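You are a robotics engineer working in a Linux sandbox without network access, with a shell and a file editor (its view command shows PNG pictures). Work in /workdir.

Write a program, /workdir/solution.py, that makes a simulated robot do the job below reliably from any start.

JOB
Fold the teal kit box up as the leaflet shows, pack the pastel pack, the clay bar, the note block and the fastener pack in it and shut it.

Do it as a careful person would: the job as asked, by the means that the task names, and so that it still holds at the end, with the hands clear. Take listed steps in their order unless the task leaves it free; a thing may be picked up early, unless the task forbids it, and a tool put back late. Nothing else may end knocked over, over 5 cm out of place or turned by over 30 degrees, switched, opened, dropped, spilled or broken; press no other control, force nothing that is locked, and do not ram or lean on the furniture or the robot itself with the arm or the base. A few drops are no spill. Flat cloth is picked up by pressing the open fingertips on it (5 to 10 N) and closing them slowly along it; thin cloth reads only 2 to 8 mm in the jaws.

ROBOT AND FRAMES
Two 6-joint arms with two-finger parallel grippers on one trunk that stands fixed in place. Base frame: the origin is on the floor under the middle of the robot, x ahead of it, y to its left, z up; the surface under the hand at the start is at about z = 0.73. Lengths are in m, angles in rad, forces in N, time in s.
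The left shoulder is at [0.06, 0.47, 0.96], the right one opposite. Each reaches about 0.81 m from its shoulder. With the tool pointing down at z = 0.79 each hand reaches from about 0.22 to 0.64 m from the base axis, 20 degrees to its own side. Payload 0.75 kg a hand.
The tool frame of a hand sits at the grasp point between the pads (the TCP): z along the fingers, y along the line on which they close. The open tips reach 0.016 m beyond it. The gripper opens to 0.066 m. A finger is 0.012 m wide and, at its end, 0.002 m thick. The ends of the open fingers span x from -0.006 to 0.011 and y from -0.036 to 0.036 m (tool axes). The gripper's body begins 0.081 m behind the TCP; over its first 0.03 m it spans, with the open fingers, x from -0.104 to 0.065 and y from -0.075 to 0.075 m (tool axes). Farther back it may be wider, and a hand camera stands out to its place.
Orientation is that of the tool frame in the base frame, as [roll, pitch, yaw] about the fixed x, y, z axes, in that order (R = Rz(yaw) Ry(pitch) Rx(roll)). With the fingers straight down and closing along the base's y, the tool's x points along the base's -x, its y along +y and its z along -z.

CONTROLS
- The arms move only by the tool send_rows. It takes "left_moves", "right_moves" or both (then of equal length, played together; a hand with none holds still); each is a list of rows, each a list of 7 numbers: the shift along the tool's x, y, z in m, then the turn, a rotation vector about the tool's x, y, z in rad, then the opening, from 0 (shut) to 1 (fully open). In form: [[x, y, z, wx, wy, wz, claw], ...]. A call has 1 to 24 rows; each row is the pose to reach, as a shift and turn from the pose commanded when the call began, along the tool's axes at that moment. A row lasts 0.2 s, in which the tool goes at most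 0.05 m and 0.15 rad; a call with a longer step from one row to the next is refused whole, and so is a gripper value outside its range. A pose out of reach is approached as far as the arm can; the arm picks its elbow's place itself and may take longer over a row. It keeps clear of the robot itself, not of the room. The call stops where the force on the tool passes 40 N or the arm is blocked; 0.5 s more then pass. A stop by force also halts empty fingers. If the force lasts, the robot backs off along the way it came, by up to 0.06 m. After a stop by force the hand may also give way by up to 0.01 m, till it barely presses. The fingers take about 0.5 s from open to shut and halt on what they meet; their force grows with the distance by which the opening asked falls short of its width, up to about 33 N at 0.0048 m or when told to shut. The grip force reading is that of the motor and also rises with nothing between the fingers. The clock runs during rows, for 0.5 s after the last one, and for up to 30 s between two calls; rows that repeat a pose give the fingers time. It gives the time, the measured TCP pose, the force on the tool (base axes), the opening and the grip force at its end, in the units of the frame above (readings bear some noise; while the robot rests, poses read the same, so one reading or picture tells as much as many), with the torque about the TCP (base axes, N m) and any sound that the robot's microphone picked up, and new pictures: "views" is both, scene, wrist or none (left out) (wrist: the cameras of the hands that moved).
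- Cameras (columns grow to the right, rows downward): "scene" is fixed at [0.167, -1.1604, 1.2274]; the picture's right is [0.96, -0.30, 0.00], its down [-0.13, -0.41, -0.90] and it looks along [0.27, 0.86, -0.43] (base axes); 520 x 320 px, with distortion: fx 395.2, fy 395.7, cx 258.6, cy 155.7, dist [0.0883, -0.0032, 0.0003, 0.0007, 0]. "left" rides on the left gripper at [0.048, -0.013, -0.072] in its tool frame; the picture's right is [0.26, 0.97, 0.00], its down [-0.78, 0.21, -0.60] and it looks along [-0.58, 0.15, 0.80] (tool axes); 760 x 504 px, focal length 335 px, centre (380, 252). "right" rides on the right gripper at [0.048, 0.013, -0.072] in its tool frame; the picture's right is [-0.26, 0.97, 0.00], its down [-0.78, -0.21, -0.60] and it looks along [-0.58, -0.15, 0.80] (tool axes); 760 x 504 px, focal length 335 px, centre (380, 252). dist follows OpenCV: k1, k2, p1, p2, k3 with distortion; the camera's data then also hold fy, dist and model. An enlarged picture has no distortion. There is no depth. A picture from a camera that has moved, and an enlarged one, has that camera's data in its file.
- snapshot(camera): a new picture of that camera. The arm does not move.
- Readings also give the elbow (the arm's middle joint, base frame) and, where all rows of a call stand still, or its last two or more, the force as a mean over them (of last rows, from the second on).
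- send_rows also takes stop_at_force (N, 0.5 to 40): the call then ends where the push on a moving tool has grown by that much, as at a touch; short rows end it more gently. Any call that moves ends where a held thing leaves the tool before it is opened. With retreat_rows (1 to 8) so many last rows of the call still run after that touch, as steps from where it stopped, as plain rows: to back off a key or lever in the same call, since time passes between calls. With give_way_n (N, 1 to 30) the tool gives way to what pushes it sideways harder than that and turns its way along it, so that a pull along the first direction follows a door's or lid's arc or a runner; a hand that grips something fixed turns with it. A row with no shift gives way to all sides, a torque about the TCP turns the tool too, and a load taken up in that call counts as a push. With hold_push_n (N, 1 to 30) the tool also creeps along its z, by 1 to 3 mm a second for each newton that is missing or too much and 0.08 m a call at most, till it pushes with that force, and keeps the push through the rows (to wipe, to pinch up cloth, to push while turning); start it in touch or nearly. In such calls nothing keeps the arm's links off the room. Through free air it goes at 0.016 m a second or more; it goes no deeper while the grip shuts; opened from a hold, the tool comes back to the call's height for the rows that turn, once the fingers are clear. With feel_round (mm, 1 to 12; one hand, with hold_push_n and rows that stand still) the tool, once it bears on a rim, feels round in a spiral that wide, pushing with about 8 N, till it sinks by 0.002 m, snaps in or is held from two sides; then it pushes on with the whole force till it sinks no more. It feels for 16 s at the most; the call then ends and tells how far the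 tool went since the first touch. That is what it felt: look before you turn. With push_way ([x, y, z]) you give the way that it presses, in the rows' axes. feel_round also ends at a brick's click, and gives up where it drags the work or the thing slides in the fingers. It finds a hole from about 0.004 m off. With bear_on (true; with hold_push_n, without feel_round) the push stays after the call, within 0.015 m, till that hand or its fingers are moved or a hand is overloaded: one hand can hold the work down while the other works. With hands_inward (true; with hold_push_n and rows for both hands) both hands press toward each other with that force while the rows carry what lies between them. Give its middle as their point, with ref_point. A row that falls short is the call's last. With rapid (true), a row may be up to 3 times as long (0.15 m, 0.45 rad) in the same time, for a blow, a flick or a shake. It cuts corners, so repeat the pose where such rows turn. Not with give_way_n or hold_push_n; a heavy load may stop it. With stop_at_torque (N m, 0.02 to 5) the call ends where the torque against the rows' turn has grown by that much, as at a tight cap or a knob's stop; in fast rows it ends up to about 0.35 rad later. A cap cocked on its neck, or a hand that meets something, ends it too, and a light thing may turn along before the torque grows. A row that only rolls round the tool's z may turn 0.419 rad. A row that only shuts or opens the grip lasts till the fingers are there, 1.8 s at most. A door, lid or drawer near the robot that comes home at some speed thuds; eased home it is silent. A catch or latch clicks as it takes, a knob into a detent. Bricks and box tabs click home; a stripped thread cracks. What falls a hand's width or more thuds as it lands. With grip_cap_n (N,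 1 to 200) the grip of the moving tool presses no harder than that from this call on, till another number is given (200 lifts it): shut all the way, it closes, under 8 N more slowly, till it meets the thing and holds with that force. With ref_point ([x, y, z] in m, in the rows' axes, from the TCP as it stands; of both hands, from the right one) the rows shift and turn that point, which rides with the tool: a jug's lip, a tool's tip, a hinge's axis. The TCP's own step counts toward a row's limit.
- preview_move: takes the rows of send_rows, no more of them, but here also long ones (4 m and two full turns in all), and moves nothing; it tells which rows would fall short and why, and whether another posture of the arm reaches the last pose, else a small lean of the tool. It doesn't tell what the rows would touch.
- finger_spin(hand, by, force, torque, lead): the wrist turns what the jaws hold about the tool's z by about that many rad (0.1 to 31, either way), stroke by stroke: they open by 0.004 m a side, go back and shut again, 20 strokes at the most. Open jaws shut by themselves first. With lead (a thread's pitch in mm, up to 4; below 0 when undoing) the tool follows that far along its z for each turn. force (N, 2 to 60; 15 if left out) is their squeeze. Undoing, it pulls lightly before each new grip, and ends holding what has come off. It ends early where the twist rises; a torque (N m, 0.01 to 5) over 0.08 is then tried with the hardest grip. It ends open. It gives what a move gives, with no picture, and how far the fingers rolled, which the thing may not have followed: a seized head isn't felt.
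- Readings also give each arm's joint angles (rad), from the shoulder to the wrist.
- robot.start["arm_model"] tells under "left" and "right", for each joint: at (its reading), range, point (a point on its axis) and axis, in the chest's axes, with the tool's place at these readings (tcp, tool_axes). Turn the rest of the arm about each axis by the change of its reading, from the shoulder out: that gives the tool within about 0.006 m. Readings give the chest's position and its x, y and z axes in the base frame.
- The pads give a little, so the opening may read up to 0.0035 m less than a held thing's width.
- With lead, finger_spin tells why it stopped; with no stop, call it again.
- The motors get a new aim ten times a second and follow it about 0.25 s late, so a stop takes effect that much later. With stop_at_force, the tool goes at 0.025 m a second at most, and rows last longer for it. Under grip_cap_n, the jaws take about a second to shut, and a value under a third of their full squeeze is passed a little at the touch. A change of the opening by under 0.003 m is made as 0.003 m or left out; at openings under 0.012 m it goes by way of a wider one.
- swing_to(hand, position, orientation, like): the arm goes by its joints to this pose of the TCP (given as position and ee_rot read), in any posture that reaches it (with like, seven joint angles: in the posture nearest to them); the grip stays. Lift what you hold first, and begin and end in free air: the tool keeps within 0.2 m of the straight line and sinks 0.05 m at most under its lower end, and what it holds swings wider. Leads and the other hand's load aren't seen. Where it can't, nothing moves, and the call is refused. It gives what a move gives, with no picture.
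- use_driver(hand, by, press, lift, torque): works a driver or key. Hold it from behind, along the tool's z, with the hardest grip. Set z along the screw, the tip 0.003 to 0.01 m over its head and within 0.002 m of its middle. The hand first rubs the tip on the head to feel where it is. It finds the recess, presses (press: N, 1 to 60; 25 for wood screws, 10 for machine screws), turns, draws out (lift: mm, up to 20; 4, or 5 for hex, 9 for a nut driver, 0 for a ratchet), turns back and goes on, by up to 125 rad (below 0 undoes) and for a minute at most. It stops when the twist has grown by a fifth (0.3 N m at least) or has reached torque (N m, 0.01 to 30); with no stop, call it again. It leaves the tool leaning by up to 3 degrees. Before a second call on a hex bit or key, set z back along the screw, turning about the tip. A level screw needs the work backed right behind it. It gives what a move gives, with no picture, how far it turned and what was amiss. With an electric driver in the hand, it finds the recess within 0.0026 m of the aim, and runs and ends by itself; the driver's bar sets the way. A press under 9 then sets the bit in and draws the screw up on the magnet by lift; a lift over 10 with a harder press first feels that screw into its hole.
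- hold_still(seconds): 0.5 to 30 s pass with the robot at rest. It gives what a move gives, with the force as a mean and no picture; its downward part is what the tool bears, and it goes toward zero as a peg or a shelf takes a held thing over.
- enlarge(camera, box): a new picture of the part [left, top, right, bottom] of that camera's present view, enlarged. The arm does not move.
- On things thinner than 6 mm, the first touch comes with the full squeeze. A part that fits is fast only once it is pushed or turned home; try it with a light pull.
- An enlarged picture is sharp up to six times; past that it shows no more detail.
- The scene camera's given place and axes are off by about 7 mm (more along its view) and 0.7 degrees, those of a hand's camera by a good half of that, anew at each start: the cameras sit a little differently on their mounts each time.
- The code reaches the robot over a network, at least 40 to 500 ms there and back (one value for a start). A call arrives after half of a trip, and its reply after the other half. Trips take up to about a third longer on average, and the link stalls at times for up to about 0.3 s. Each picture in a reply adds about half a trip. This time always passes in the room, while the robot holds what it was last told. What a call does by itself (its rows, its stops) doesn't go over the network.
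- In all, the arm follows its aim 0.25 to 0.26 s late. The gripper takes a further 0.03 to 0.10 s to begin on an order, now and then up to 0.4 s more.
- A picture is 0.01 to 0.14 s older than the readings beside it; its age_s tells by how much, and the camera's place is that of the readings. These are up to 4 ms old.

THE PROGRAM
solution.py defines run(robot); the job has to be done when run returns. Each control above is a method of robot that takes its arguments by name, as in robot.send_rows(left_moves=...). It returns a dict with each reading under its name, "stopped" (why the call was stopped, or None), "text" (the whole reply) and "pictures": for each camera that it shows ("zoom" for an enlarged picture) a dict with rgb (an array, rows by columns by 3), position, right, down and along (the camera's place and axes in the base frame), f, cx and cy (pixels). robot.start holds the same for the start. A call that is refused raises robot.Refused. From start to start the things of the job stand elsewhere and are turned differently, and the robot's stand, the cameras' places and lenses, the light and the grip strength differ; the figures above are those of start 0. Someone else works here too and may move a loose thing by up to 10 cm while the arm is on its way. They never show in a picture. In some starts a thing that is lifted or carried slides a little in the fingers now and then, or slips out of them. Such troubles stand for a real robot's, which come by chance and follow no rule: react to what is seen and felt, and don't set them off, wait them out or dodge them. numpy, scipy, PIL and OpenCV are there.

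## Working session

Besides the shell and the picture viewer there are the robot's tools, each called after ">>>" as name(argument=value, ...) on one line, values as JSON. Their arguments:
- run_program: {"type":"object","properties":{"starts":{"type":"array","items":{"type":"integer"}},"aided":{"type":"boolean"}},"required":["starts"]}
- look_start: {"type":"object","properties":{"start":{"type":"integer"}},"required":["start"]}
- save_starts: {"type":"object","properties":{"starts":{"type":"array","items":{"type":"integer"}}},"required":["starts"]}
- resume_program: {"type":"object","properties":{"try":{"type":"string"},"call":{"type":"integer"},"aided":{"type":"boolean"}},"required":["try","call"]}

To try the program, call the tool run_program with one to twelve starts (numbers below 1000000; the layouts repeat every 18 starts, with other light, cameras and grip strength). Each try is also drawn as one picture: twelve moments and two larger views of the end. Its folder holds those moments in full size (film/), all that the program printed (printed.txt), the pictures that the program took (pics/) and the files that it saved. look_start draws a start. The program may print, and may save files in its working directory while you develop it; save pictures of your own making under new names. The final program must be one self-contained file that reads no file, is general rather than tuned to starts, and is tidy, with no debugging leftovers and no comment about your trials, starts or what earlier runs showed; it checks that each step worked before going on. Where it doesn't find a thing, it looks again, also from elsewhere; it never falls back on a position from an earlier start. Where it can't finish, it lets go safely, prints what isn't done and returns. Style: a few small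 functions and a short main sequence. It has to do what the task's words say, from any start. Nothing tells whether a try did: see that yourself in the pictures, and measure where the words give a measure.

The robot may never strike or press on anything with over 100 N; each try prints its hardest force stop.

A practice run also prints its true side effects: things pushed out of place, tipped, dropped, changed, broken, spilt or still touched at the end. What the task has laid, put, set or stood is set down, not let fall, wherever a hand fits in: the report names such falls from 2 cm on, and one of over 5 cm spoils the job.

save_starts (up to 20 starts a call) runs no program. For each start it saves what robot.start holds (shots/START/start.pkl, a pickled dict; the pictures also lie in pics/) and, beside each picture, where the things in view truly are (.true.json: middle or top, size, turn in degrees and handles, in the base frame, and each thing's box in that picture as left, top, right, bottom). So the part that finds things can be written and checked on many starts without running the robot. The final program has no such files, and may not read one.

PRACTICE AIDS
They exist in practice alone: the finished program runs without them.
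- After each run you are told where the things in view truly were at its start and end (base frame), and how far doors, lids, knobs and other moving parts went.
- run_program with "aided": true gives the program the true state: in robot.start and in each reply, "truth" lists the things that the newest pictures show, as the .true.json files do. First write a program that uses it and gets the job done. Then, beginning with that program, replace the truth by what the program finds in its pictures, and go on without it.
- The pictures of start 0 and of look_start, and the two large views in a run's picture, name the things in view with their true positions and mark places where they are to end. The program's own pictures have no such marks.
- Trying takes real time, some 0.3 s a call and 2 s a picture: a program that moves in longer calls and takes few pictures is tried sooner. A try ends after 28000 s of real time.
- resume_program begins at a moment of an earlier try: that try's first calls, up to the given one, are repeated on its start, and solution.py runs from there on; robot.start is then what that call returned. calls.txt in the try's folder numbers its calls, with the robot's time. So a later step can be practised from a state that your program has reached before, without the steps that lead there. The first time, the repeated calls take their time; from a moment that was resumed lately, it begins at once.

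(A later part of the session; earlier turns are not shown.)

```bash
cd /workdir && for d in 067_start2 067_start4 067_start6 067_start8 067_start1 065_start0 065_start5 065_start3; do echo "#### $d"; sed -n '/== 5/,/== 7/p' runs/$d/log.txt | grep -v "bring\|checkpoint\|== " | sed 's/|l [^|]*w[0-9.]* g[0-9]* |r/|r/' | cut -c1-170; done
```

```text
#### 067_start2
  fit12: 379.2 -105.8 4.2  n=289/335
[336] turned: front=91 inner=8 RS=87 top=10 box(-3 -5 0 y-0 t0) |r -25 -48 87 e 3 -4 2 F -8 -3 2 w65.9 g0
  fit13: 380.3 -106.1 4.4 front=49 n=287/360
[348] raise the front wall: front=51 inner=1 top=1 box(-4 -4 0 y-0 t0)
[362] (89, 10, 10): front=91 inner=9 top=11 box(-4 -5 0 y-0 t0) |r -81 -41 75 e -1 -1 -1 F -8 -4 3 w49.6 g0
[364] (89, 30, 13): inner=13 RFE=90 top=32 box(-4 -5 0 y-0 t0) |r -70 -41 66 e 1 -2 -2 F -6 -3 6 w60.3 g0
[366] (88, 50, 13): LFE=91 top=50 box(-4 -5 0 y-0 t0) |r -63 -41 56 e -0 -2 -2 F -3 -3 5 w60.8 g1
[368] (87, 67, 13): front=88 top=72 box(-4 -5 0 y-0 t0) |r -60 -42 44 e -2 -2 -4 F -1 -2 5 w60.8 g2
[370] (87, 84, 13): inner=15 LS=88 RS=89 top=88 box(-4 -5 0 y-0 t0) |r -60 -41 32 e -3 -2 -4 F -3 -3 5 w60.8 g1
[372] (88, 96, 17): front=90 inner=35 top=90 box(-4 -5 0 y-0 t0) |r -62 -42 20 e -5 -2 -5 F 1 -0 7 w60.8 g1
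[378] squeezed: inner=109 top=71 box(-4 -5 0 y-0 t0) |r -64 -47 5 e -2 -5 -2 F 4 0 -6 w8.5 g29
   ! 385 heard: click, click
[388] press 18 clicks 2: inner=100 top=80 box(-3 -3 1 y1 t1) |r -62 -45 7 e -0 -3 0 F 2 -0 -6 w9.1 g6
[391] press 26 clicks 2:  box(-3 -3 1 y1 t0) |r -63 -45 7 e -1 -3 -0 F 3 1 -9 w9.1 g6
  fit14: 378.6 -104.1 4.7 front=89 top=89 inner=102 RS=91 n=324/396
[402] lock the front wall: inner=99 box(-4 -4 1 y-1 t0)
#### 067_start4
  fit12: 377.9 -102.9 4.1  n=286/336
[336] turned: front=91 inner=6 LFE=90 RFE=90 top=8 box(4 -10 -3 y-1 t0) |r -26 -45 86 e 2 -1 1 F -7 -4 3 w66.0 g0
  fit13: 378.1 -102.7 4.1 front=48 n=272/378
[348] raise the front wall: front=51 inner=1 LFE=88 RFE=88 top=1 box(3 -8 -3 y-1 t0)
[363] (89, 10, 10): front=91 inner=8 LFE=90 RFE=90 top=10 box(3 -9 -3 y-1 t0) |r -81 -41 74 e -0 -2 -2 F -8 -5 2 w49.7 g0
[365] (89, 30, 13): inner=13 top=33 box(3 -9 -3 y-1 t0) |r -69 -41 65 e 2 -2 -3 F -5 -4 5 w59.8 g0
[367] (88, 50, 13): RFE=92 top=51 box(3 -9 -3 y-1 t0) |r -62 -42 55 e 0 -2 -3 F -4 -3 6 w60.3 g1
[369] (87, 67, 13): top=70 box(3 -9 -3 y-1 t0) |r -59 -41 43 e -1 -2 -4 F -2 -2 6 w60.3 g1
[371] (87, 84, 13): inner=16 LS=88 RS=89 top=87 box(3 -9 -3 y-1 t0) |r -59 -41 31 e -2 -2 -5 F -2 -3 8 w60.3 g0
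[373] (88, 96, 17): inner=34 top=90 box(3 -9 -3 y-1 t0) |r -61 -41 19 e -4 -2 -5 F 1 1 6 w60.3 g1
[379] squeezed: inner=111 RFE=90 top=69 box(4 -9 -3 y-1 t0) |r -62 -47 4 e -0 -5 -3 F 5 1 -5 w8.5 g33
   ! 388 heard: click, click
[391] press 18 clicks 2: inner=101 top=80 box(4 -7 -2 y-0 t1) |r -63 -45 6 e -1 -3 -1 F 1 -0 -7 w9.2 g8
[394] press 26 clicks 2:  box(3 -7 -2 y-1 t0) |r -63 -45 7 e -1 -3 -0 F 0 1 -9 w9.2 g7
  fit14: 376.9 -100.9 4.1 front=89 top=88 inner=92 RS=90 n=295/366
[405] lock the front wall: inner=99 box(3 -8 -2 y-1 t0)
#### 067_start6
  fit12: 378.3 -104.6 4.3  n=316/367
[323] turned: front=91 inner=6 LFE=90 top=9 box(5 -3 -2 y-0 t0) |r -26 -45 86 e 3 -1 1 F -8 -5 3 w65.9 g0
  fit13: 380.2 -105.5 4.4 front=50 RS=90 n=284/389
[335] raise the front wall: front=51 inner=1 LFE=88 LS=88 top=1 box(3 -2 -2 y1 t0)
[348] (89, 10, 10): front=91 inner=9 LFE=90 top=11 box(4 -3 -2 y1 t0) |r -80 -42 75 e 1 -2 -2 F -7 -5 2 w50.0 g0
[350] (89, 30, 13): inner=13 top=31 box(4 -3 -2 y1 t0) |r -70 -42 66 e 1 -2 -2 F -5 -3 4 w59.8 g0
[352] (88, 50, 13): top=51 box(4 -4 -2 y1 t0) |r -63 -41 54 e -1 -2 -4 F -4 -4 7 w60.1 g1
[354] (87, 67, 13): top=70 box(4 -4 -2 y1 t0) |r -61 -41 44 e -2 -2 -4 F -3 -3 7 w60.1 g1
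[356] (87, 84, 13): top=92 box(4 -4 -2 y1 t0) |r -60 -41 31 e -4 -2 -5 F -3 -3 8 w59.8 g0
[358] (88, 96, 17): inner=30 top=95 box(4 -4 -2 y1 t0) |r -61 -41 20 e -4 -2 -5 F 1 1 5 w60.5 g1
[364] squeezed: inner=109 top=71 box(4 -4 -2 y-0 t0) |r -62 -47 5 e -0 -5 -2 F 2 -1 -4 w9.0 g16
   ! 372 heard: click, click
[377] press 18 clicks 2: inner=98 top=82 box(3 -0 -2 y1 t0) |r -63 -44 7 e -1 -2 -0 F 1 -1 -5 w9.0 g6
[380] press 26 clicks 2: inner=94 top=87 box(3 -0 -2 y1 t0) |r -63 -43 7 e -1 -1 -0 F 1 -0 -6 w9.0 g7
  fit14: 379.3 -102.7 4.7 front=88 top=88 inner=92 RFE=86 n=336/397
[391] lock the front wall:  box(3 -2 -2 y0 t0)
#### 067_start8
  fit11: 378.4 -104.0 4.1  n=303/362
[305] turned: front=91 inner=8 RS=88 top=10 box(-0 -2 -0 y-0 t0) |r -25 -45 86 e 3 -1 1 F -7 -3 2 w65.9 g0
  fit12: 378.9 -103.1 4.4 front=49 top=6 n=308/399
[317] raise the front wall: front=51 inner=1 top=1 box(-1 -2 -0 y-0 t0)
[330] (89, 10, 10): front=91 inner=9 top=12 box(-1 -2 -0 y-0 t0) |r -79 -42 75 e 1 -2 -1 F -7 -4 2 w49.1 g0
[332] (89, 30, 13): inner=13 top=32 box(-1 -2 -0 y1 t0) |r -69 -41 66 e 2 -2 -2 F -6 -4 5 w59.7 g0
[334] (88, 50, 13): top=52 box(-1 -2 -0 y-0 t0) |r -62 -41 55 e 1 -2 -3 F -2 -3 6 w60.2 g1
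[336] (87, 67, 13): top=70 box(-1 -2 -0 y-0 t0) |r -58 -41 44 e 0 -2 -4 F -1 -1 6 w60.2 g0
[338] (87, 84, 13): top=92 box(-1 -2 -0 y-0 t0) |r -58 -41 31 e -2 -2 -5 F -0 -2 6 w59.9 g1
[340] (88, 96, 17): inner=23 LS=90 RS=90 top=98 box(-1 -2 -0 y-0 t0) |r -61 -41 20 e -3 -2 -5 F 2 0 7 w60.2 g1
[346] squeezed: inner=109 top=71 box(-1 -2 -0 y-0 t0) |r -63 -47 6 e -1 -5 -1 F -0 -3 -2 w8.9 g21
   ! 353 heard: click, click
[356] press 18 clicks 2: inner=99 top=82 box(-1 0 -0 y1 t0) |r -62 -45 6 e -0 -3 -1 F 3 0 -4 w8.9 g6
[359] press 26 clicks 2: inner=95 top=85 box(-1 0 -0 y1 t0) |r -62 -45 6 e -0 -3 -1 F 3 0 -5 w8.9 g7
  fit13: 378.3 -100.6 4.7 front=90 top=88 inner=92 RS=91 n=292/380
[370] lock the front wall:  box(-0 -1 1 y0 t0)
#### 067_start1
  fit13: 381.9 -151.2 3.4  n=316/376
[370] turned: front=91 inner=7 LFE=90 RFE=90 top=9 box(-2 2 -1 y-0 t0) |r -26 -45 87 e 2 -1 2 F -7 -4 2 w66.0 g0
  fit14: 383.1 -150.8 3.4 front=49 n=309/382
[383] raise the front wall: front=51 inner=1 LFE=88 RFE=88 top=1 box(-4 4 -1 y-0 t0)
[399] (89, 10, 10): front=91 inner=9 LFE=90 RFE=90 top=11 box(-3 2 -1 y-0 t0) |r -81 -42 75 e -0 -3 -1 F -8 -3 3 w50.0 g0
[401] (89, 30, 13): inner=13 top=32 box(-2 2 -1 y1 t0) |r -70 -43 67 e 1 -4 -1 F -6 -4 3 w59.2 g0
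[403] (88, 50, 13): LFE=92 top=52 box(-2 2 -1 y1 t0) |r -62 -43 57 e 1 -3 -1 F -5 -4 8 w59.9 g1
[405] (87, 67, 13): top=72 box(-2 2 -1 y1 t0) |r -59 -43 45 e -0 -3 -3 F -2 -2 6 w60.2 g1
[407] (87, 84, 13): inner=16 LS=89 top=89 box(-2 2 -1 y1 t0) |r -59 -43 32 e -2 -3 -4 F -2 -3 8 w60.1 g1
[409] (88, 96, 17): inner=36 box(-2 2 -1 y1 t0) |r -60 -42 20 e -2 -2 -4 F 2 1 8 w60.1 g1
   ! 412 stopped in row 2 (right hand): the held thing left the tool; the commanded pose is now the measured one
[416] squeezed: inner=109 LFE=90 top=72 box(3 7 1 y-1 t1) |r -58 -41 12 e 4 1 5 F 4 1 -4 w8.5 g19
[426] press 18 clicks 0:  box(-0 9 2 y1 t2) |r -61 -40 14 e 1 2 7 F 1 1 -3 w8.9 g8
[429] press 26 clicks 0: inner=106 top=75 box(-0 9 2 y1 t2) |r -61 -40 13 e 1 2 6 F 2 -0 -6 w8.9 g8
  fit15: 384.7 -146.0 3.8 front=89 top=88 inner=92 n=317/392
[440] lock the front wall: inner=104 box(-3 4 -1 y-1 t0)
  fit16: 380.9 -156.1 4.0  n=310/373
  fit17: 377.6 -146.7 4.8  n=322/374
[492] press 18 clicks 0: RS=92 top=77 box(4 4 0 y0 t0) |r -56 -39 8 e 4 3 0 F -2 -2 2 w8.9 g7
[495] press 26 clicks 0: inner=102 box(4 4 0 y0 t0) |r -56 -39 8 e 4 3 0 F -2 -3 2 w8.9 g8
  fit18: 384.8 -145.8 4.8 front=89 top=88 inner=92 n=329/386
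[506] lock the front wall: inner=100 box(-3 3 0 y0 t0)
  fit19: 379.1 -153.0 4.7  n=333/391
[543] press 18 clicks 0: top=80 box(2 6 0 y0 t0) |r -58 -38 8 e 2 4 0 F -0 -1 1 w8.9 g8
   ! 544 heard: click, click
[546] press 26 clicks 2:  box(2 6 0 y0 t0) |r -58 -38 8 e 2 4 0 F -1 -1 2 w8.9 g8
  fit20: 385.2 -150.2 4.8 front=89 top=87 inner=92 n=319/370
[557] lock the front wall: inner=99 box(-3 3 0 y0 t0)
#### 065_start0
  fit13: 379.5 -108.4 4.0  n=294/321
[350] turned: front=91 inner=8 LFE=90 RFE=90 top=10 box(1 3 -0 y1 t0) |r -25 -45 86 e 3 -1 1 F -7 -5 2 w66.0 g1
  fit14: 380.0 -108.1 3.9 front=43 n=289/352
[361] raise the front wall: front=43 inner=1 LFE=88 RFE=89 top=1 box(-0 4 -0 y0 t0)
   ! 371 right hand out of reach, : row 1 (row 1: meet the robot's body; short by 0.003 m and 0.0 rad)
  FAILED lock the front wall the right hand fell short
  fit15: 379.6 -107.9 3.8 front=42 top=4 inner=-0 n=294/350
[383] lock the front wall:  box(0 4 -0 y0 t0)
[397] (89, 10, 10): front=91 inner=9 LFE=91 top=11 box(0 3 -0 y0 t0) |r -80 -43 76 e -0 -3 -0 F -7 -4 2 w49.8 g0
[399] (89, 30, 13): inner=13 RFE=92 top=31 box(0 3 -0 y0 t0) |r -70 -43 68 e 1 -4 -0 F -6 -4 6 w59.4 g0
[401] (88, 50, 13): LFE=94 top=50 box(0 3 -0 y0 t0) |r -62 -43 57 e 1 -4 -1 F -3 -3 5 w59.8 g1
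[403] (87, 67, 13): front=88 top=72 box(1 3 -0 y0 t0) |r -59 -43 45 e -1 -4 -3 F -2 -3 5 w59.9 g1
[405] (87, 84, 13): LS=89 RS=89 top=89 box(1 3 -0 y0 t0) |r -58 -43 34 e -1 -4 -2 F -2 -2 6 w59.7 g0
[407] (88, 96, 17): inner=27 LFE=91 top=97 box(1 3 -0 y0 t0) |r -61 -43 22 e -4 -3 -3 F 0 -1 7 w59.8 g1
[413] squeezed: front=90 inner=109 RFE=90 top=71 box(1 3 -0 y0 t0) |r -64 -47 6 e -2 -5 -1 F 3 0 -5 w8.5 g33
   ! 423 heard: click, click
[426] press 18 clicks 2: inner=100 top=81 box(2 5 1 y0 t1) |r -63 -44 8 e -1 -2 1 F 2 1 -8 w9.1 g8
[429] press 26 clicks 2: inner=97 top=84 box(1 5 -0 y0 t0) |r -63 -44 8 e -1 -2 1 F 3 0 -7 w9.1 g7
  fit16: 378.8 -106.7 3.4 front=91 top=88 inner=92 LS=91 RS=91 n=329/386
[440] lock the front wall: inner=95 LFE=90 box(1 5 1 y1 t0)
#### 065_start5
  fit12: 379.7 -103.6 3.8 LS=94 n=281/328
[342] turned: front=91 inner=7 RFE=90 top=9 box(4 -4 -2 y0 t0) |r -25 -45 88 e 3 -1 3 F -7 -3 1 w66.0 g0
  fit13: 379.1 -102.2 3.7 front=43 n=275/353
[353] raise the front wall: front=43 inner=1 RFE=88 top=1 box(4 -4 -2 y0 t0)
[367] (89, 10, 10): front=91 inner=9 RFE=90 top=11 box(5 -5 -2 y0 t0) |r -78 -41 77 e 2 -2 1 F -7 -4 2 w49.8 g0
[369] (89, 30, 13): inner=13 top=29 box(5 -5 -2 y0 t0) |r -67 -42 69 e 4 -2 1 F -6 -2 4 w59.2 g0
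[371] (88, 50, 13): top=47 box(5 -5 -2 y0 t0) |r -61 -41 58 e 2 -2 -0 F -5 -2 5 w60.0 g0
[373] (87, 67, 13): top=66 box(5 -5 -2 y0 t0) |r -57 -42 46 e 2 -2 -2 F -1 -2 6 w60.2 g2
[375] (87, 84, 13): front=86 top=92 box(5 -5 -2 y0 t0) |r -58 -42 32 e -2 -3 -4 F -2 -2 5 w60.1 g2
[377] (88, 96, 17): inner=22 RS=90 top=98 box(5 -5 -2 y0 t0) |r -60 -42 22 e -3 -3 -3 F 2 0 5 w60.5 g2
[383] squeezed: front=90 inner=110 RS=88 top=70 box(5 -5 -2 y0 t0) |r -61 -49 5 e 1 -7 -2 F 4 2 -8 w8.7 g23
   ! 392 heard: click, click
[395] press 18 clicks 2: inner=100 top=81 box(6 -5 -1 y0 t1) |r -61 -48 8 e 1 -6 1 F 2 0 -8 w9.0 g7
[398] press 26 clicks 2: inner=98 top=82 box(6 -5 -1 y0 t1) |r -61 -48 8 e 1 -6 1 F 1 0 -9 w9.0 g8
  fit14: 378.9 -101.9 3.2 front=89 top=88 inner=92 n=292/354
[409] lock the front wall:  box(5 -4 -1 y1 t0)
#### 065_start3
  fit11: 381.6 -104.0 3.9  n=305/352
[332] turned: front=91 inner=8 LFE=90 RFE=90 RS=88 top=10 box(-2 -3 0 y0 t0) |r -24 -44 89 e 4 1 4 F -7 -5 3 w66.1 g1
  fit12: 383.2 -103.7 4.0 front=44 n=273/361
[343] raise the front wall: front=44 inner=1 LFE=89 RFE=88 top=1 box(-4 -2 0 y-0 t0)
[358] (89, 10, 10): front=91 inner=9 RFE=90 top=11 box(-4 -2 0 y-0 t0) |r -82 -42 77 e -1 -2 1 F -8 -4 1 w49.7 g0
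[360] (89, 30, 13): inner=13 LFE=91 top=31 box(-3 -2 0 y-0 t0) |r -69 -41 69 e 2 -2 1 F -5 -4 5 w59.8 g0
[362] (88, 50, 13): top=49 box(-3 -2 0 y-0 t0) |r -62 -42 58 e 1 -2 -0 F -4 -3 4 w60.2 g1
[364] (87, 67, 13): LFE=93 top=63 box(-3 -2 0 y-0 t0) |r -58 -42 49 e 0 -2 1 F -3 -4 5 w60.2 g1
[366] (87, 84, 13): LS=88 top=84 box(-3 -2 0 y-0 t0) |r -56 -42 36 e 0 -2 -0 F -3 -4 6 w59.8 g0
[368] (88, 96, 17): inner=16 LS=90 RS=90 top=98 box(-3 -2 0 y-0 t0) |r -59 -42 24 e -1 -3 -1 F 1 -1 4 w60.5 g2
[374] squeezed: inner=109 LFE=90 LS=88 top=71 box(-2 -2 1 y-0 t0) |r -63 -44 11 e -1 -2 4 F -0 -1 -4 w8.4 g30
   ! 382 heard: click, click
[384] press 18 clicks 2: inner=100 top=80 box(-1 2 2 y1 t1) |r -61 -41 14 e 1 1 7 F 2 0 -6 w9.1 g8
[387] press 26 clicks 2:  box(-1 2 2 y-0 t1) |r -61 -41 13 e 1 1 6 F 1 1 -7 w9.1 g8
  fit13: 383.2 -99.5 4.8 front=90 top=88 inner=92 RS=92 n=293/364
[398] lock the front wall: inner=99 box(-3 -0 1 y-1 t0)
```

```bash
cd /workdir && ls runs/067_start6/pics | awk -F_ '$1>=590 && $1<=845' | grep png | tr '\n' ' '; sed -n '392,412p' runs/067_start3/calls.txt | cut -c1-200; sed -n '376,392p' runs/067_start2/calls.txt | cut -c1-200; cat src/47_goods.py | head -30
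```

```text
597_scene.png 608_scene.png 611_scene.png 622_right.png 625_right.png 626_scene.png 627_left.png 630_scene.png 638_right.png 641_right.png 642_scene.png 643_left.png 648_scene.png 659_scene.png 661_scene.png 671_right.png 674_right.png 675_scene.png 676_left.png 680_scene.png 684_left.png 687_left.png 692_right.png 695_right.png 696_scene.png 697_left.png 702_left.png 705_left.png 711_left.png 716_scene.png 717_left.png 727_right.png 730_right.png 731_scene.png 734_right.png 735_left.png 740_left.png 745_left.png 754_scene.png 755_left.png 765_right.png 768_right.png 769_scene.png 772_right.png 773_left.png 778_left.png 781_left.png 787_left.png 791_scene.png 792_left.png 802_right.png 805_right.png 806_scene.png 809_right.png 810_left.png 815_left.png 818_left.png 823_scene.png 824_left.png 834_right.png 837_right.png 838_scene.png 841_right.png 842_left.png 392 672.8 s send_rows
393 673.8 s send_rows
394 675.4 s send_rows
395 676.7 s send_rows
396 678.0 s send_rows
397 678.1 s snapshot
398 679.4 s send_rows
399 681.2 s send_rows
400 686.2 s send_rows
401 687.6 s send_rows
402 688.6 s send_rows
403 690.4 s send_rows
404 692.2 s send_rows
405 693.0 s send_rows
406 693.9 s send_rows
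407 694.0 s snapshot
408 694.9 s send_rows
409 695.9 s send_rows
410 696.0 s snapshot
411 697.6 s send_rows
412 698.8 s send_rows
376 653.7 s send_rows
377 655.1 s send_rows
378 655.2 s snapshot
379 656.4 s send_rows
380 658.2 s send_rows
381 663.2 s send_rows
382 664.4 s send_rows
383 665.7 s send_rows
384 667.5 s send_rows
385 669.3 s send_rows
386 670.1 s send_rows
387 671.1 s send_rows
388 671.2 s snapshot
389 672.1 s send_rows
390 673.1 s send_rows
391 673.1 s snapshot
392 674.8 s send_rows


# ---------------------------------------------------------------- seeing the goods

# Size (width, length, height), colour (hues and least saturation), place in the box and where along it it is gripped.
Good = namedtuple("Good", "name size colour slot grip")
GOODS = (Good("note block", (38, 46, 17), (305, 372, 0.17), (24, -44), 10),
         Good("pastel pack", (46, 78, 17), (42, 68, 0.45), (29, 28), -22),
         Good("fastener pack", (32, 50, 18), (205, 240, 0.28), (-20, -41), 10),
         Good("clay bar", (30, 70, 18), (95, 142, 0.3), (-20, 30), -16))
WOOD, BOARD = (22, 42, 0.27), 9.0


def coloured(view, colour, shade=0):
    """Mask of a colour, without what is darker than `shade` times its bright parts."""
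    low, high, least = colour
    hue, saturation, value = cv2.split(cv2.cvtColor((view.rgb / view.arm.white).astype(np.float32), cv2.COLOR_RGB2HSV))
    mask = ((hue - low) % 360 < high - low) & (saturation > least) & (value > 35)
    return (mask & (value > shade * np.percentile(np.append(value[mask], 0), 90))).astype(np.uint8)


def clutter(hands, box):
    """Points of the board and the goods that lie to the left of the box."""
    park(hands, hands.left)
    view, points = View(hands, hands.left), []
    for colour, height in [(WOOD, BOARD)] + [(good.colour, BOARD + good.size[2]) for good in GOODS]:
        mask = cv2.morphologyEx(coloured(view, colour, 0.45), cv2.MORPH_OPEN, np.ones((7, 7)))
        points.append(onto_level(view.camera(), np.argwhere(mask)[::3, ::-1] + 0.5, box.z + height))
    points = np.vstack(points)
    return points[(box.local(points)[:, 1] > 84) & (np.abs(points[:, 0] - 390) < 160)]
```

```bash
cd /workdir && ls runs/067_start6/pics | grep png | awk -F_ '$1>=842 && $1<=905' | tr '\n' ' '; cat dev/crop.py; grep -n snapshot runs/067_start6/calls.txt | awk -F: '$1>805 && $1<860' | tr '\n' ' '
```

```text
842_left.png 850_scene.png 862_scene.png 864_scene.png 875_scene.png 877_scene.png 879_scene.png 881_scene.png 883_scene.png 885_scene.png 887_scene.png 899_right.png 902_right.png 905_right.png import sys
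from PIL import Image,ImageDraw
def go(box,cols,sc,fs):
    ims=[Image.open(f).convert('RGB').crop(box) for f in fs]; w,h=int(ims[0].width*sc),int(ims[0].height*sc)
    W=Image.new('RGB',(w*cols,h*((len(ims)+cols-1)//cols)))
    for k,(i,f) in enumerate(zip(ims,fs)):
        i=i.resize((w,h),Image.LANCZOS); ImageDraw.Draw(i).text((3,3),f.split('/')[-1][:-4],fill=(255,255,0)); W.paste(i,((k%cols)*w,(k//cols)*h))
    W.save('/workdir/m.png')
go(tuple(map(int,sys.argv[1].split(','))),int(sys.argv[2]),float(sys.argv[3]),sys.argv[4:])
807:807 1448.9 s snapshot 808:808 1449.2 s snapshot 816:816 1465.3 s snapshot 828:828 1485.4 s snapshot 830:830 1489.2 s snapshot 841:841 1502.1 s snapshot 843:843 1503.7 s snapshot 845:845 1505.8 s snapshot 847:847 1507.7 s snapshot 849:849 1509.1 s snapshot 851:851 1510.8 s snapshot 853:853 1512.5 s snapshot 
```

```bash
cd /workdir && P=runs/067_start6/pics; python3 dev/crop.py 180,60,420,260 2 2.5 $P/862_scene.png $P/864_scene.png $P/875_scene.png $P/877_scene.png
```

```text
(no output)
```

View /workdir/m.png

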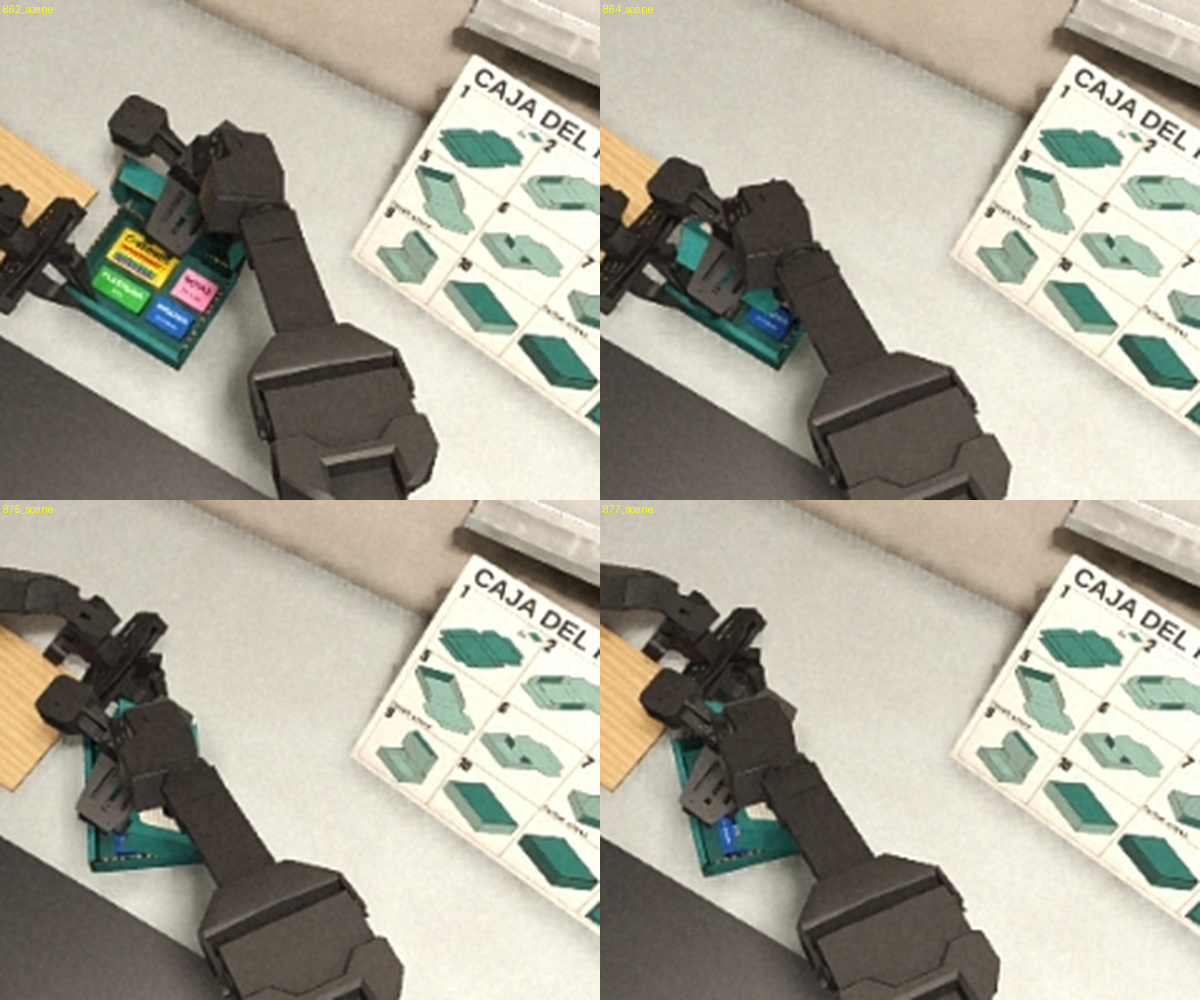

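```bash
cd /workdir && sed -n '45,55p;96,120p;174,304p' runs/067_start1/log.txt | cut -c1-200; echo; sed -n '128,182p' runs/067_start8/log.txt | cut -c1-200
```

```text
== 4 crease the front wall
  bring 376.3 -154.1 -1.1 to 375 -150.7
   ! 293 stopped in row 8 (right hand): the held thing left the tool; the commanded pose is now the measured one
  FAILED crease the front wall stopped in row 8 (right hand): the held thing left the tool; the commanded pose is now the measured one
  fit11: 377.2 -152.9 -1.0 front=0 n=295/345
[307] crease the front wall:  box(-2 3 0 y0 t0)
  bring 377.2 -152.9 -1.0 to 375 -147.6
[320] tipped: front=55 RS=92 box(-30 3 54 y0 t55) |l -84 -15 4 e -2 -0 -0 F -4 12 24 w2.0 g0 |r -25 -83 95 e 0 -2 -1 F 7 5 -4 w2.0 g24
  fit12: 378.4 -153.7 -1.1 front=30 n=297/351
[335] crease the front wall: back=-0 front=30 lid=0? RS=89 box(-2 4 0 y0 t0)
checkpoint 5 at call 335
== 7 turn in the left back ear
  bring 385.2 -150.2 4.8 to 329 -150.9
  fit21: 335.8 -150.9 -0.2 RS=94 n=307/383
  bring 335.8 -150.9 -0.2 to 329 -149.7
[591] pushed: inner=100 box(-1 5 0 y0 t0) |l 51 33 56 e 8 -8 36 F 8 -13 -3 w2.2 g0 |r -61 -38 30 e 2 2 -1 F -1 -2 9 w8.8 g14
  FAILED turn in the left back ear the ear does not give way
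  fit22: 339.0 -149.3 -0.1 LBE=-12 n=318/380
[606] turn in the left back ear:  box(-4 3 0 y0 t0)
  bring 339.0 -149.3 -0.1 to 329 -163.1
  fit23: 333.8 -162.6 -0.6  n=326/386
  bring 333.8 -162.6 -0.6 to 329 -147.9
  fit24: 334.0 -149.0 -0.9  n=338/383
  bring 334.0 -149.0 -0.9 to 329 -160.5
  fit25: 334.3 -158.0 -0.3  n=322/386
  bring 334.3 -158.0 -0.3 to 329 -166.7
  fit26: 334.3 -163.7 -0.5  n=307/362
  FAILED turn in the left back ear the box does not go where there is room to work on it
  fit27: 334.4 -163.1 -0.5 LS=89 LBE=1 n=325/382
[687] turn in the left back ear:  box(-3 3 0 y-0 t0)
  bring 334.4 -163.1 -0.5 to 329 -159.4
[702] pushed: LBE=156 LS=91 box(-1 4 -1 y-0 t0) |l 43 41 21 e -0 -1 1 F -3 4 5 w1.8 g0 |r -62 -39 31 e 1 1 -0 F -2 -4 13 w8.8 g14
  fit28: 336.3 -161.2 -0.6 LBE=98 n=295/337
[715] turn in the left back ear: LBE=94 box(-3 2 0 y-0 t0)
checkpoint 8 at call 715
== 8 turn in the right back ear
== 15 pack the note block
  bring 329.5 -138.6 -2.4 to 329 -140.9
  spot1 left note block 436.9 18.9 16.2 740.9 [-29.2  -8.9]
  spot2 left note block 436.9 18.9 16.2 740.9 [-29.2  -8.9]
  spot3 left note block 438.4 15.5 19.1 740.9 [-19.5  -4.8]
  spot4 left note block 438.4 15.5 19.1 740.9 [-19.5  -4.8]
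  spot5 left note block 436.5 19.3 16.2 740.9 [-28.5  -8.8]
  spot6 left note block 436.5 19.3 16.2 740.9 [-28.5  -8.8]
  spot7 left note block 438.9 15.0 19.4 740.9 [-18.5  -4. ]
  spot8 left note block 438.9 15.0 19.4 740.9 [-18.5  -4. ]
  spot9 right note block 172.0 -311.6 28.8 731.9 [-14.8 -18.7]
  spot10 right note block 172.0 -311.6 28.8 731.9 [-14.8 -18.7]
  spot11 left note block 390.2 420.1 72.2 731.9 [-19.1   6. ]
  spot12 left note block 390.2 420.1 72.2 731.9 [-19.1   6. ]
  spot13 left note block 519.8 339.2 9.6 731.9 [-10.2 -17.4]
  spot14 left note block 519.8 339.2 9.6 731.9 [-10.2 -17.4]
  spot15 left note block 509.5 379.1 54.4 731.9 [20.4 18.5]
  spot16 left note block 509.5 379.1 54.4 731.9 [20.4 18.5]
  spot17 left note block 439.1 -4.9 2.4 740.9 [3.2 2.9]
  spot18 right note block 439.0 -6.4 2.7 740.9 [2.3 3.9]
[1045] gripped:  box(-2 5 -1 y-1 t0) |r 99 145 14 e -4 -2 -2 F 4 5 -0 w37.5 g7
[1046] carried:  box(-2 5 -1 y-1 t0) |r 23 -35 62 e -1 -1 0 F 6 5 -3 w37.5 g7
  spot19 right note block 349.6 -183.6 88.3 787.3 [4.3 6.7]
  fit39: 330.9 -139.4 -1.5  n=342/442
[1060] pack the note block: RBE=86 box(-3 4 -1 y-0 t0)
  spot20 right note block 352.1 -186.1 86.7 734.9 [1.5 2. ]
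  lies note block [-1.6 -2.   0. ] [  2.7 -69.6   3. ] [ 42.1 -22.5   3. ]
checkpoint 16 at call 1063
== 16 pack the pastel pack
  bring 330.9 -139.4 -1.5 to 329 -140.3
  spot21 left pastel pack 435.6 96.0 2.5 731.9 [-36.5 -31.7]
  spot22 left pastel pack 435.3 97.6 2.6 740.9 [2.4 3. ]
  spot23 left pastel pack 431.6 101.7 2.4 731.9 [-37.2 -13.8]
  spot24 left pastel pack 434.2 98.0 2.2 740.9 [1.7 2.2]
[1079] gripped:  box(-3 4 -1 y-0 t0) |l 99 216 18 e 0 -2 2 F 4 -3 0 w45.5 g7
[1080] carried:  box(-3 4 -1 y-0 t0) |l 28 5 62 e -1 -1 -0 F -10 14 1 w45.5 g6
  spot25 left pastel pack 359.7 -112.6 88.9 786.5 [ 1.3 -1. ]
  fit40: 331.2 -139.2 -1.4  n=333/426
[1096] pack the pastel pack:  box(-3 4 -1 y-1 t0)
  spot26 right pastel pack 360.3 -113.2 88.3 734.9 [1.9 2.2]
  lies pastel pack [-0.6 -1.3  0. ] [  5.2 -12.4   3. ] [51.6 65.9  3. ]
checkpoint 17 at call 1099
== 17 pack the fastener pack
  bring 331.2 -139.2 -1.4 to 329 -141.6
  spot27 left fastener pack 514.8 455.4 86.9 731.9 [ 15.3 132. ]
  spot28 left fastener pack 389.7 11.5 8.0 740.9 [ -6.5 -18.9]
  spot29 left fastener pack 519.4 459.4 65.1 731.9 [ 52.7 178.4]
  spot30 left fastener pack 475.3 336.3 7.2 731.9 [-20.7 -21.8]
  spot31 left fastener pack 386.6 2.7 88.1 740.9 [ 0.7 -5.3]
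  spot32 left fastener pack 475.3 336.3 7.2 731.9 [-20.7 -21.8]
  spot33 left fastener pack 513.7 454.6 87.6 731.9 [ 14.8 133. ]
  spot34 left fastener pack 390.2 12.8 8.3 740.9 [ -6.9 -22.9]
  spot35 left fastener pack 517.0 458.3 64.8 731.9 [ 56.3 182.3]
  spot36 left fastener pack 475.9 336.8 5.2 731.9 [-20.6 -22.3]
  spot37 left fastener pack 386.7 3.8 89.0 740.9 [ 1.1 -6.6]
  spot38 left fastener pack 475.9 336.8 5.2 731.9 [-20.6 -22.3]
  spot39 right fastener pack 496.0 -334.6 43.1 731.9 [-8.2 20. ]
  spot40 right fastener pack 496.0 -334.6 43.1 731.9 [-8.2 20. ]
  spot41 right fastener pack 575.6 -280.3 75.7 731.9 [-17.1 -32.8]
  spot42 right fastener pack 510.2 -251.1 68.2 731.9 [ 8.4 58.5]
  spot43 right fastener pack 120.5 49.0 70.1 731.9 [ -7.8 -12.6]
  spot44 right fastener pack 575.6 -280.3 75.7 731.9 [-17.1 -32.8]
  spot45 right fastener pack 536.9 -238.5 10.5 731.9 [ 28.2 101.6]
  spot46 right fastener pack 120.5 49.0 70.1 731.9 [ -7.8 -12.6]
  spot47 left fastener pack 459.1 627.6 71.6 731.9 [ 12.2 135.9]
  spot48 left fastener pack 425.4 560.7 70.3 731.9 [ 36.5 299.5]
  spot49 left fastener pack 583.3 557.0 86.2 731.9 [ 16.7 134.2]
  spot50 left fastener pack 587.3 550.2 64.2 731.9 [ 42.4 212.5]
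  spot51 left fastener pack 81.5 407.4 46.5 731.9 [ 4.4 15. ]
  spot52 left fastener pack 829.7 1168.7 67.6 731.9 [100.1 475.4]
  spot53 left fastener pack 196.4 425.5 32.1 740.9 [  0.5 117.4]
  spot54 left fastener pack 477.6 510.2 82.9 731.9 [ 40.  233.4]
  spot55 left fastener pack 81.5 407.4 46.5 731.9 [ 4.4 15. ]
  spot56 left fastener pack 196.4 425.5 32.1 740.9 [  0.5 117.4]
  spot57 left fastener pack 686.6 870.7 68.5 731.9 [ 155.6 1132.8]
  spot58 left fastener pack 384.5 9.6 89.4 740.9 [  1.1 -15.9]
  FAILED pack the fastener pack the fastener pack is not found
  fit41: 330.8 -139.5 -1.4  n=352/436
[1162] pack the fastener pack:  box(-3 4 -1 y-1 t0)
  spot59 left fastener pack 514.1 456.0 87.9 731.9 [ 15.2 131.8]
  spot60 left fastener pack 390.0 12.5 8.9 740.9 [ -6.7 -20.6]
  spot61 left fastener pack 519.1 459.9 64.8 731.9 [ 54.  180.5]
  spot62 left fastener pack 475.3 336.4 6.5 731.9 [-20.6 -21.9]
  spot63 left fastener pack 386.7 3.0 88.2 740.9 [ 0.7 -4.9]
  lies fastener pack [ 72.4 184.8   6. ] [ 36.2 118.7   9. ] [ 68.5 168.9   9. ]
  bring 330.8 -139.5 -1.4 to 329 -141.9
  spot64 left fastener pack 514.1 457.6 87.5 731.9 [ 11.8 136. ]
  spot65 left fastener pack 390.0 13.7 9.3 740.9 [ -6.1 -23.6]
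  spot66 left fastener pack 512.4 451.5 65.7 731.9 [ 59.1 209.7]
  spot67 left fastener pack 476.3 336.8 7.0 731.9 [-20.6 -21.7]
  spot68 left fastener pack 386.8 3.4 89.4 740.9 [ 1.1 -5.5]
  spot69 left fastener pack 476.3 336.8 7.0 731.9 [-20.6 -21.7]
  spot70 left fastener pack 515.8 457.6 87.3 731.9 [ 12.3 133.1]
  spot71 left fastener pack 389.8 13.5 12.0 740.9 [ -6.6 -22.4]
  spot72 left fastener pack 518.7 460.6 65.3 731.9 [ 54.9 183.1]
  spot73 left fastener pack 475.3 336.8 7.6 731.9 [-20.6 -21.9]
  spot74 left fastener pack 386.7 2.5 88.0 740.9 [ 0.9 -4.1]
  spot75 right fastener pack 156.3 -104.8 43.4 731.9 [14.5 51.8]
  spot76 right fastener pack 514.8 -137.9 23.0 731.9 [ -4.4 107.5]
  spot77 right fastener pack 387.1 -15.1 81.9 731.9 [-24.  -30.4]
  spot78 right fastener pack 388.1 7.9 86.9 731.9 [-24.2 -26.5]
  spot79 right fastener pack 383.8 0.0 89.0 740.9 [0.8 2.7]
[1205] gripped:  box(-3 4 -1 y-1 t0) |r 49 149 15 e -0 -2 -1 F 3 5 -1 w31.4 g6
[1206] carried:  box(-3 4 -1 y-1 t0) |r -20 -30 63 e -0 1 1 F 4 5 -3 w31.4 g6
  spot80 right fastener pack 219.1 -232.9 0.6 787.9 [-26.4 -25. ]
  spot81 right fastener pack 394.2 -295.3 8.4 787.9 [24.4 31.8]
  spot82 right fastener pack 218.6 -173.5 0.9 787.9 [-26.1 -27.8]
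  spot83 right fastener pack 380.6 -206.1 2.7 787.9 [-11.4   9.4]
  spot84 right fastener pack 308.2 -177.7 87.5 787.9 [2.7 5.6]
  fit42: 330.7 -139.7 -1.5  n=342/438
[1220] pack the fastener pack:  box(-3 5 -1 y-0 t0)
  spot85 right fastener pack 307.8 -180.0 87.0 734.9 [ 1.9 -3.2]
  lies fastener pack [-1.9  0.2  0. ] [-38.5 -66.2   3. ] [ -5.2 -15.4   3. ]
checkpoint 18 at call 1223
== 18 pack the clay bar
  bring 330.7 -139.7 -1.5 to 329 -141.9
  spot86 left clay bar 345.4 95.4 2.7 740.9 [ 0.4 -3.5]
  spot87 left clay bar 349.2 74.7 1.6 731.9 [-21.7 -53.1]
  spot88 left clay bar 344.1 93.2 2.9 740.9 [ 0.8 -0. ]
[1237] gripped:  box(-3 5 -1 y-0 t0) |l 5 217 13 e -3 0 -3 F 1 -1 2 w29.7 g6
[1239] carried:  box(-3 5 -1 y-0 t0) |l -20 13 62 e -0 -1 -0 F -7 16 1 w29.7 g6
  spot89 left clay bar 316.2 -103.0 10.8 786.5 [-25.1 -62.4]
  spot90 left clay bar 315.6 -115.1 10.2 786.5 [-24.4 -63.2]
  spot91 left clay bar 314.7 -126.5 10.7 786.5 [-21.7 -60.6]
  spot92 left clay bar 310.7 -112.1 87.6 786.5 [ 1.5 -2.3]
  fit43: 330.9 -139.3 -1.6  n=351/440
[1255] pack the clay bar:  box(-3 4 -1 y-0 t0)
  spot93 right clay bar 311.7 -109.5 87.4 734.9 [1.  1.2]
  lies clay bar [ 0.  -0.8  0. ] [-35.6  -6.    3. ] [-4.4 64.5  3. ]
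checkpoint 19 at call 1258
== 19 shut the lid

== 15 pack the note block
  bring 335.5 -103.5 -3.2 to 329 -100
  spot1 left note block 432.2 106.2 5.9 740.4 [1.7 2.4]
  spot2 left note block 432.2 106.2 5.9 740.4 [1.1 1.1]
[629] gripped:  box(-0 -2 -0 y0 t0) |l 84 222 18 e 1 -2 2 F -3 2 3 w37.5 g6
[631] carried:  box(-0 -2 -0 y0 t0) |l 23 -33 63 e -1 1 1 F -9 13 2 w37.5 g6
  spot3 left note block 357.9 -145.4 85.0 787.2 [ 3.1 -0. ]
  FAILED pack the note block the left hand cannot reach [ 357. -142.  740.]
  fit23: 335.4 -103.6 -3.3  n=353/442
[655] pack the note block:  box(-0 -1 -0 y0 t0)
  spot4 right note block 175.4 -238.1 89.1 731.4 [-13.    8.2]
  spot5 right note block 178.9 -306.6 89.9 731.4 [-18.2  -0.1]
  spot6 right note block 178.9 -306.6 89.9 731.4 [-18.2  -0.1]
  spot7 left note block 432.1 107.8 5.5 740.4 [1.8 2.2]
  lies note block [ 60.4 260.5   6. ] [ 62.2 190.9   9. ] [106.7 242.2   9. ]
  bring 335.4 -103.6 -3.3 to 329 -100
  spot8 left note block 432.1 107.7 5.5 740.4 [2.  2.4]
  spot9 left note block 431.8 107.6 5.7 740.4 [1.1 1.1]
[678] gripped:  box(-0 -1 -0 y0 t0) |l 84 224 17 e 2 -2 1 F -2 2 3 w37.5 g6
[682] carried:  box(-0 -1 -0 y0 t0) |l 24 -34 62 e -0 0 -0 F -0 1 -4 w37.5 g6
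  spot10 left note block 358.0 -146.5 84.2 786.0 [3.5 0.3]
  FAILED pack the note block the left hand cannot reach [ 357. -141.  740.]
  fit24: 335.4 -103.3 -3.3  n=353/439
[705] pack the note block:  box(-0 -2 -0 y0 t0)
  spot11 right note block 175.9 -238.0 87.1 731.4 [-13.1   8.5]
  spot12 right note block 177.5 -291.9 0.1 731.4 [-16.   28.1]
  spot13 right note block 177.5 -291.9 0.1 731.4 [-16.   28.1]
  spot14 left note block 433.0 108.8 5.5 740.4 [1.9 2.4]
  lies note block [ 61.3 261.3   6. ] [ 63.  191.6   9. ] [107.6 242.9   9. ]
  bring 335.4 -103.3 -3.3 to 329 -100
  spot15 left note block 433.0 108.6 5.2 740.4 [1.8 2.2]
  spot16 left note block 432.6 107.7 5.9 740.4 [1.2 1.3]
[728] gripped:  box(-0 -2 -0 y0 t0) |l 85 223 17 e 2 -3 1 F -2 1 3 w37.5 g6
[733] carried:  box(-0 -2 -0 y0 t0) |l 23 -34 60 e -1 0 -2 F 7 -10 -4 w37.5 g6
  spot17 left note block 357.6 -145.4 84.6 784.1 [3.5 0.2]
  FAILED pack the note block the left hand cannot reach [ 357. -142.  740.]
  fit25: 335.7 -103.4 -3.3  n=350/436
[755] pack the note block:  box(-1 -2 -0 y0 t0)
  spot18 right note block 175.8 -237.1 87.7 731.4 [-13.1  10.3]
  spot19 right note block 177.8 -305.2 89.8 731.4 [-16.7   1.2]
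  spot20 right note block 177.8 -305.2 89.8 731.4 [-16.7   1.2]
  spot21 left note block 435.5 110.6 6.2 740.4 [2.  2.2]
  lies note block [ 63.4 263.4   6. ] [ 64.9 193.6   9. ] [110.  245.2   9. ]
  bring 335.7 -103.4 -3.3 to 329 -100
  spot22 left note block 435.5 110.5 6.1 740.4 [2.  2.1]
  spot23 left note block 435.1 110.4 6.2 740.4 [1.  1.1]
[781] gripped:  box(-1 -2 -0 y0 t0) |l 87 229 15 e 2 -0 -1 F -3 1 3 w37.5 g6
[784] carried:  box(-1 -2 -0 y0 t0) |l 24 -35 62 e -0 -1 0 F -8 12 2 w37.5 g6
  spot24 left note block 357.4 -150.2 85.2 786.6 [4.3 1.9]
  fit26: 335.2 -103.5 -3.2  n=355/437
[800] pack the note block:  box(-0 -1 -0 y0 t0)
  spot25 right note block 357.5 -150.7 85.4 734.4 [0.6 1.3]
  lies note block [ 0.9 -1.8  0. ] [  5.3 -69.3   3. ] [ 44.5 -22.4   3. ]
checkpoint 16 at call 803
== 16 pack the pastel pack
```

```bash
cd /workdir && cat src/45_track.py; sed -n '30,80p' src/47_goods.py
```

```text
# ---------------------------------------------------------------- following the box

def card_and_ground(rgb):
    """Masks of teal card and of light ground; what is dark is neither."""
    card = (tealness(rgb) > 0.2) & (np.abs(rgb[..., 1] - rgb[..., 2]) < 0.25 * rgb.max(2))
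    return card, ~card & (rgb.max(2) > 70)


def card_maps(views, scale=0.25):
    """For each view, scaled down: the camera, and a map that is +1 on card and -1 on ground."""
    maps = []
    for view in views:
        cam = view.camera()
        card, ground = card_and_ground(cv2.resize(view.rgb, None, fx=scale, fy=scale, interpolation=cv2.INTER_AREA))
        maps.append((cam._replace(f=cam.f * scale, centre=cam.centre * scale), card.astype(float) - ground))
    return maps


def overlap(maps, box):
    solids = box.solids()
    return sum(np.sum(draw(cam, card.shape, solids) * card) for cam, card in maps)


def search(views, box, loose, steps=(32, 16, 8, 4, 2)):
    """Coarse place of the box and angles of the loose creases (name: range), by the area that it covers."""
    maps = card_maps(views)
    for step in steps:
        while step:
            moved = [box.moved(box.x + x, box.y + y, box.yaw + turned / 2)
                     for x, y, turned in step * np.vstack([np.zeros(3), np.eye(3), -np.eye(3)])]
            best = int(np.argmax([overlap(maps, b) for b in moved]))
            box = moved[best]
            if best == 0:
                break
        for name, (low, high) in loose.items() if step in (0, 2, 8) else ():
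            now = box.fold(name)
            box = max((box.folded({name: a}) for a in [now, *np.arange(low, high + 1, 6)]),
                      key=lambda b: overlap(maps, b) - 0.15 * abs(b.fold(name) - now))
    return box


def fit_edges(views, box, loose):
    """Fits the box's place and its creases to the views' edges; gives the box and the edge points' residuals."""
    names = [name for name in PANELS if name in loose or box.fold(name)]
    cams = [v.camera() for v in views]

    def unpack(x):
        return (Box(x[0], x[1], x[2], box.z, dict(zip(names, x[3:]))),
                [nudged(cam, y) for cam, y in zip(cams, x[3 + len(names):].reshape(-1, 6))])

    x = mean = np.r_[box.x, box.y, box.yaw, [box.fold(name) for name in names], np.zeros(6 * len(views))]
    sigma = np.r_[10, 10, 5, [12 if name in loose else 3 for name in names], np.tile([0.5] * 3 + [2] * 3, len(views))]
    for reach in (12, 6, 3):
        guess, seen_from = unpack(x)
        matches = [match_box(v, cam, guess, reach) for v, cam in zip(views, seen_from)]

        def residual(y):
            b, c = unpack(y)
            return np.concatenate([match(cam, b) for match, cam in zip(matches, c)])

        x, _, r = gauss_newton(residual, x, sigma, mean, reach / 4, 2)
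    return unpack(x)[0], r


def fit(views, box, loose):
    """The best fit from the guesses that the box is as expected, is folded otherwise or has moved; and whether it is good."""
    guesses = (box, search(views, box, loose, (0, 4, 2)), search(views, box, loose))
    maps = card_maps(views, 0.5)
    found, r = max((fit_edges(views, guess, loose) for guess in guesses),
                   key=lambda result: overlap(maps, result[0]) / 3 + np.sum(np.abs(result[1]) < 1))
    DEBUG_FIT(views, box, loose, found, r)
    return found, np.sum(np.abs(r) < 1) > max(60, 0.6 * len(r))


def view_from(hands, arm, point, toward, slant=35, distance=300):
    """A view of the point from this heading, `slant` off the vertical."""
    camera = point + Rz(toward) @ Ry(slant) @ vec(0, 0, distance)
    camera[2] = max(camera[2], TABLE + 245)
    poses = [Pose(camera - R @ (MOUNTS[arm.side][0] - TIP), R, OPEN)
             for R in (axes(toward, slant - less, toward) for less in (26, 34, 42, 50))]
    return view_at(hands, arm, arm.first_reached(poses))


def scene_masks(hands):
    """Where the fixed camera sees card, and where the bright, bare table."""
    rgb = cv2.GaussianBlur(hands.robot.snapshot(camera="scene")["pictures"]["scene"]["rgb"].astype(np.float32), (0, 0), 1)
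    bright = rgb.min(2) > 0.75 * np.percentile(rgb.min(2), 90)
    return card_and_ground(rgb)[0], cv2.erode(bright.astype(np.uint8), np.ones((5, 5))) > 0


def observe(hands, box, loose):
    """Looks at the box with the right hand, again from elsewhere if need be, and gives it as it stands now."""
    park(hands, hands.left)
    for headings in ((-130, 155), (170, -115), (140, -150)):
        centre = vec(60, 0, 60) if box.fold("back") + box.fold("lid") > 25 else vec(60 * ("back" in loose), 0, 0)
        found, good = fit([view_from(hands, hands.right, box.origin + box.R @ centre, h) for h in headings], box, loose)
        if good and np.linalg.norm(found.origin - box.origin) < 40:
            hands.bare_table = scene_masks(hands)[1]
            return found
        if good or np.linalg.norm(found.origin - box.origin) < 120:
            box = box.moved(found.x, found.y, found.yaw)
    raise Failed("the box is not seen well enough")


def check_unmoved(hands):
    """Before the first touch after a look: has card appeared where the scene camera saw none?"""
    bare, hands.bare_table = hands.bare_table, None
    if bare is not None:
        appeared = np.sum(scene_masks(hands)[0] & bare)
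        DEBUG_MOVED(appeared)
        if appeared > 15:
            raise Failed("the box has been moved")
    return points[(box.local(points)[:, 1] > 84) & (np.abs(points[:, 0] - 390) < 160)]


def patches(view, good):
    """Outlines of the patches of the good's colour: first as they are, then with the glare that they touch."""
    colour, bright = coloured(view, good.colour, 0.35), view.rgb.max(2)
    glare = (bright > 170) & ((view.rgb / view.arm.white).min(2) > 0.6 * bright)
    for mask in (colour, colour | glare):
        mask = cv2.morphologyEx(cv2.morphologyEx(mask, cv2.MORPH_OPEN, np.ones((5, 5))), cv2.MORPH_CLOSE, np.ones((9, 9)))
        for contour in cv2.findContours(mask, cv2.RETR_LIST, cv2.CHAIN_APPROX_NONE)[0]:
            hull = cv2.convexHull(contour)
            inside = cv2.fillConvexPoly(np.zeros_like(mask), hull, 1)
            if inside.sum() > 400 and colour[inside > 0].mean() > 0.15:
                yield hull, inside


def spot(view, good, box, base=None):
    """Where the good lies in this view, or None. Unless `base` is given, what is round it tells what it lies on."""
    for hull, inside in patches(view, good):
        ring = cv2.dilate(inside, np.ones((21, 21))) > cv2.dilate(inside, np.ones((9, 9)))
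        z = base or box.z + (BOARD if coloured(view, WOOD)[ring].mean() > 0.25
                             else CARD * (card_and_ground(view.rgb)[0][ring].mean() > 0.3))
        points = onto_level(view.camera(), hull[:, 0] + 0.5, z + good.size[2] - 2)
        (x, y), sides, yaw = cv2.minAreaRect(points[:, :2].astype(np.float32))
        excess = np.sort(sides) - good.size[:2]
        DEBUG_SPOT(view, good, hull, x, y, yaw, z, excess)
        if (excess > -5).all() and (excess < 10).all():
            return Place(x, y, yaw + 90 * (sides[0] > sides[1]), z)
    return None


def find_good(hands, good, box, near):
    """Looks for the good near that point and then round about, from several sides because of glare."""
    points = [near[:2], (380, box.y + 240), (box.x, box.y), (300, 260), (460, 200), (box.x + 120, box.y + 60), (box.x, box.y - 120)]
    for x, y in points:
        arm, other = (hands.left, hands.right)[::1 if y > box.y + 55 else -1]
        park(hands, other)
        for toward, lean in ((90, 22), (90, 40), (160, 25)):
            pose = looking_at(vec(x, y, box.z), axes(toward * arm.side, lean, -90 * arm.side), 330)
            place = arm.reaches(pose) and spot(view_at(hands, arm, pose), good, box)
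            if place:
                return place
    raise Failed(f"the {good.name} is not found")
```

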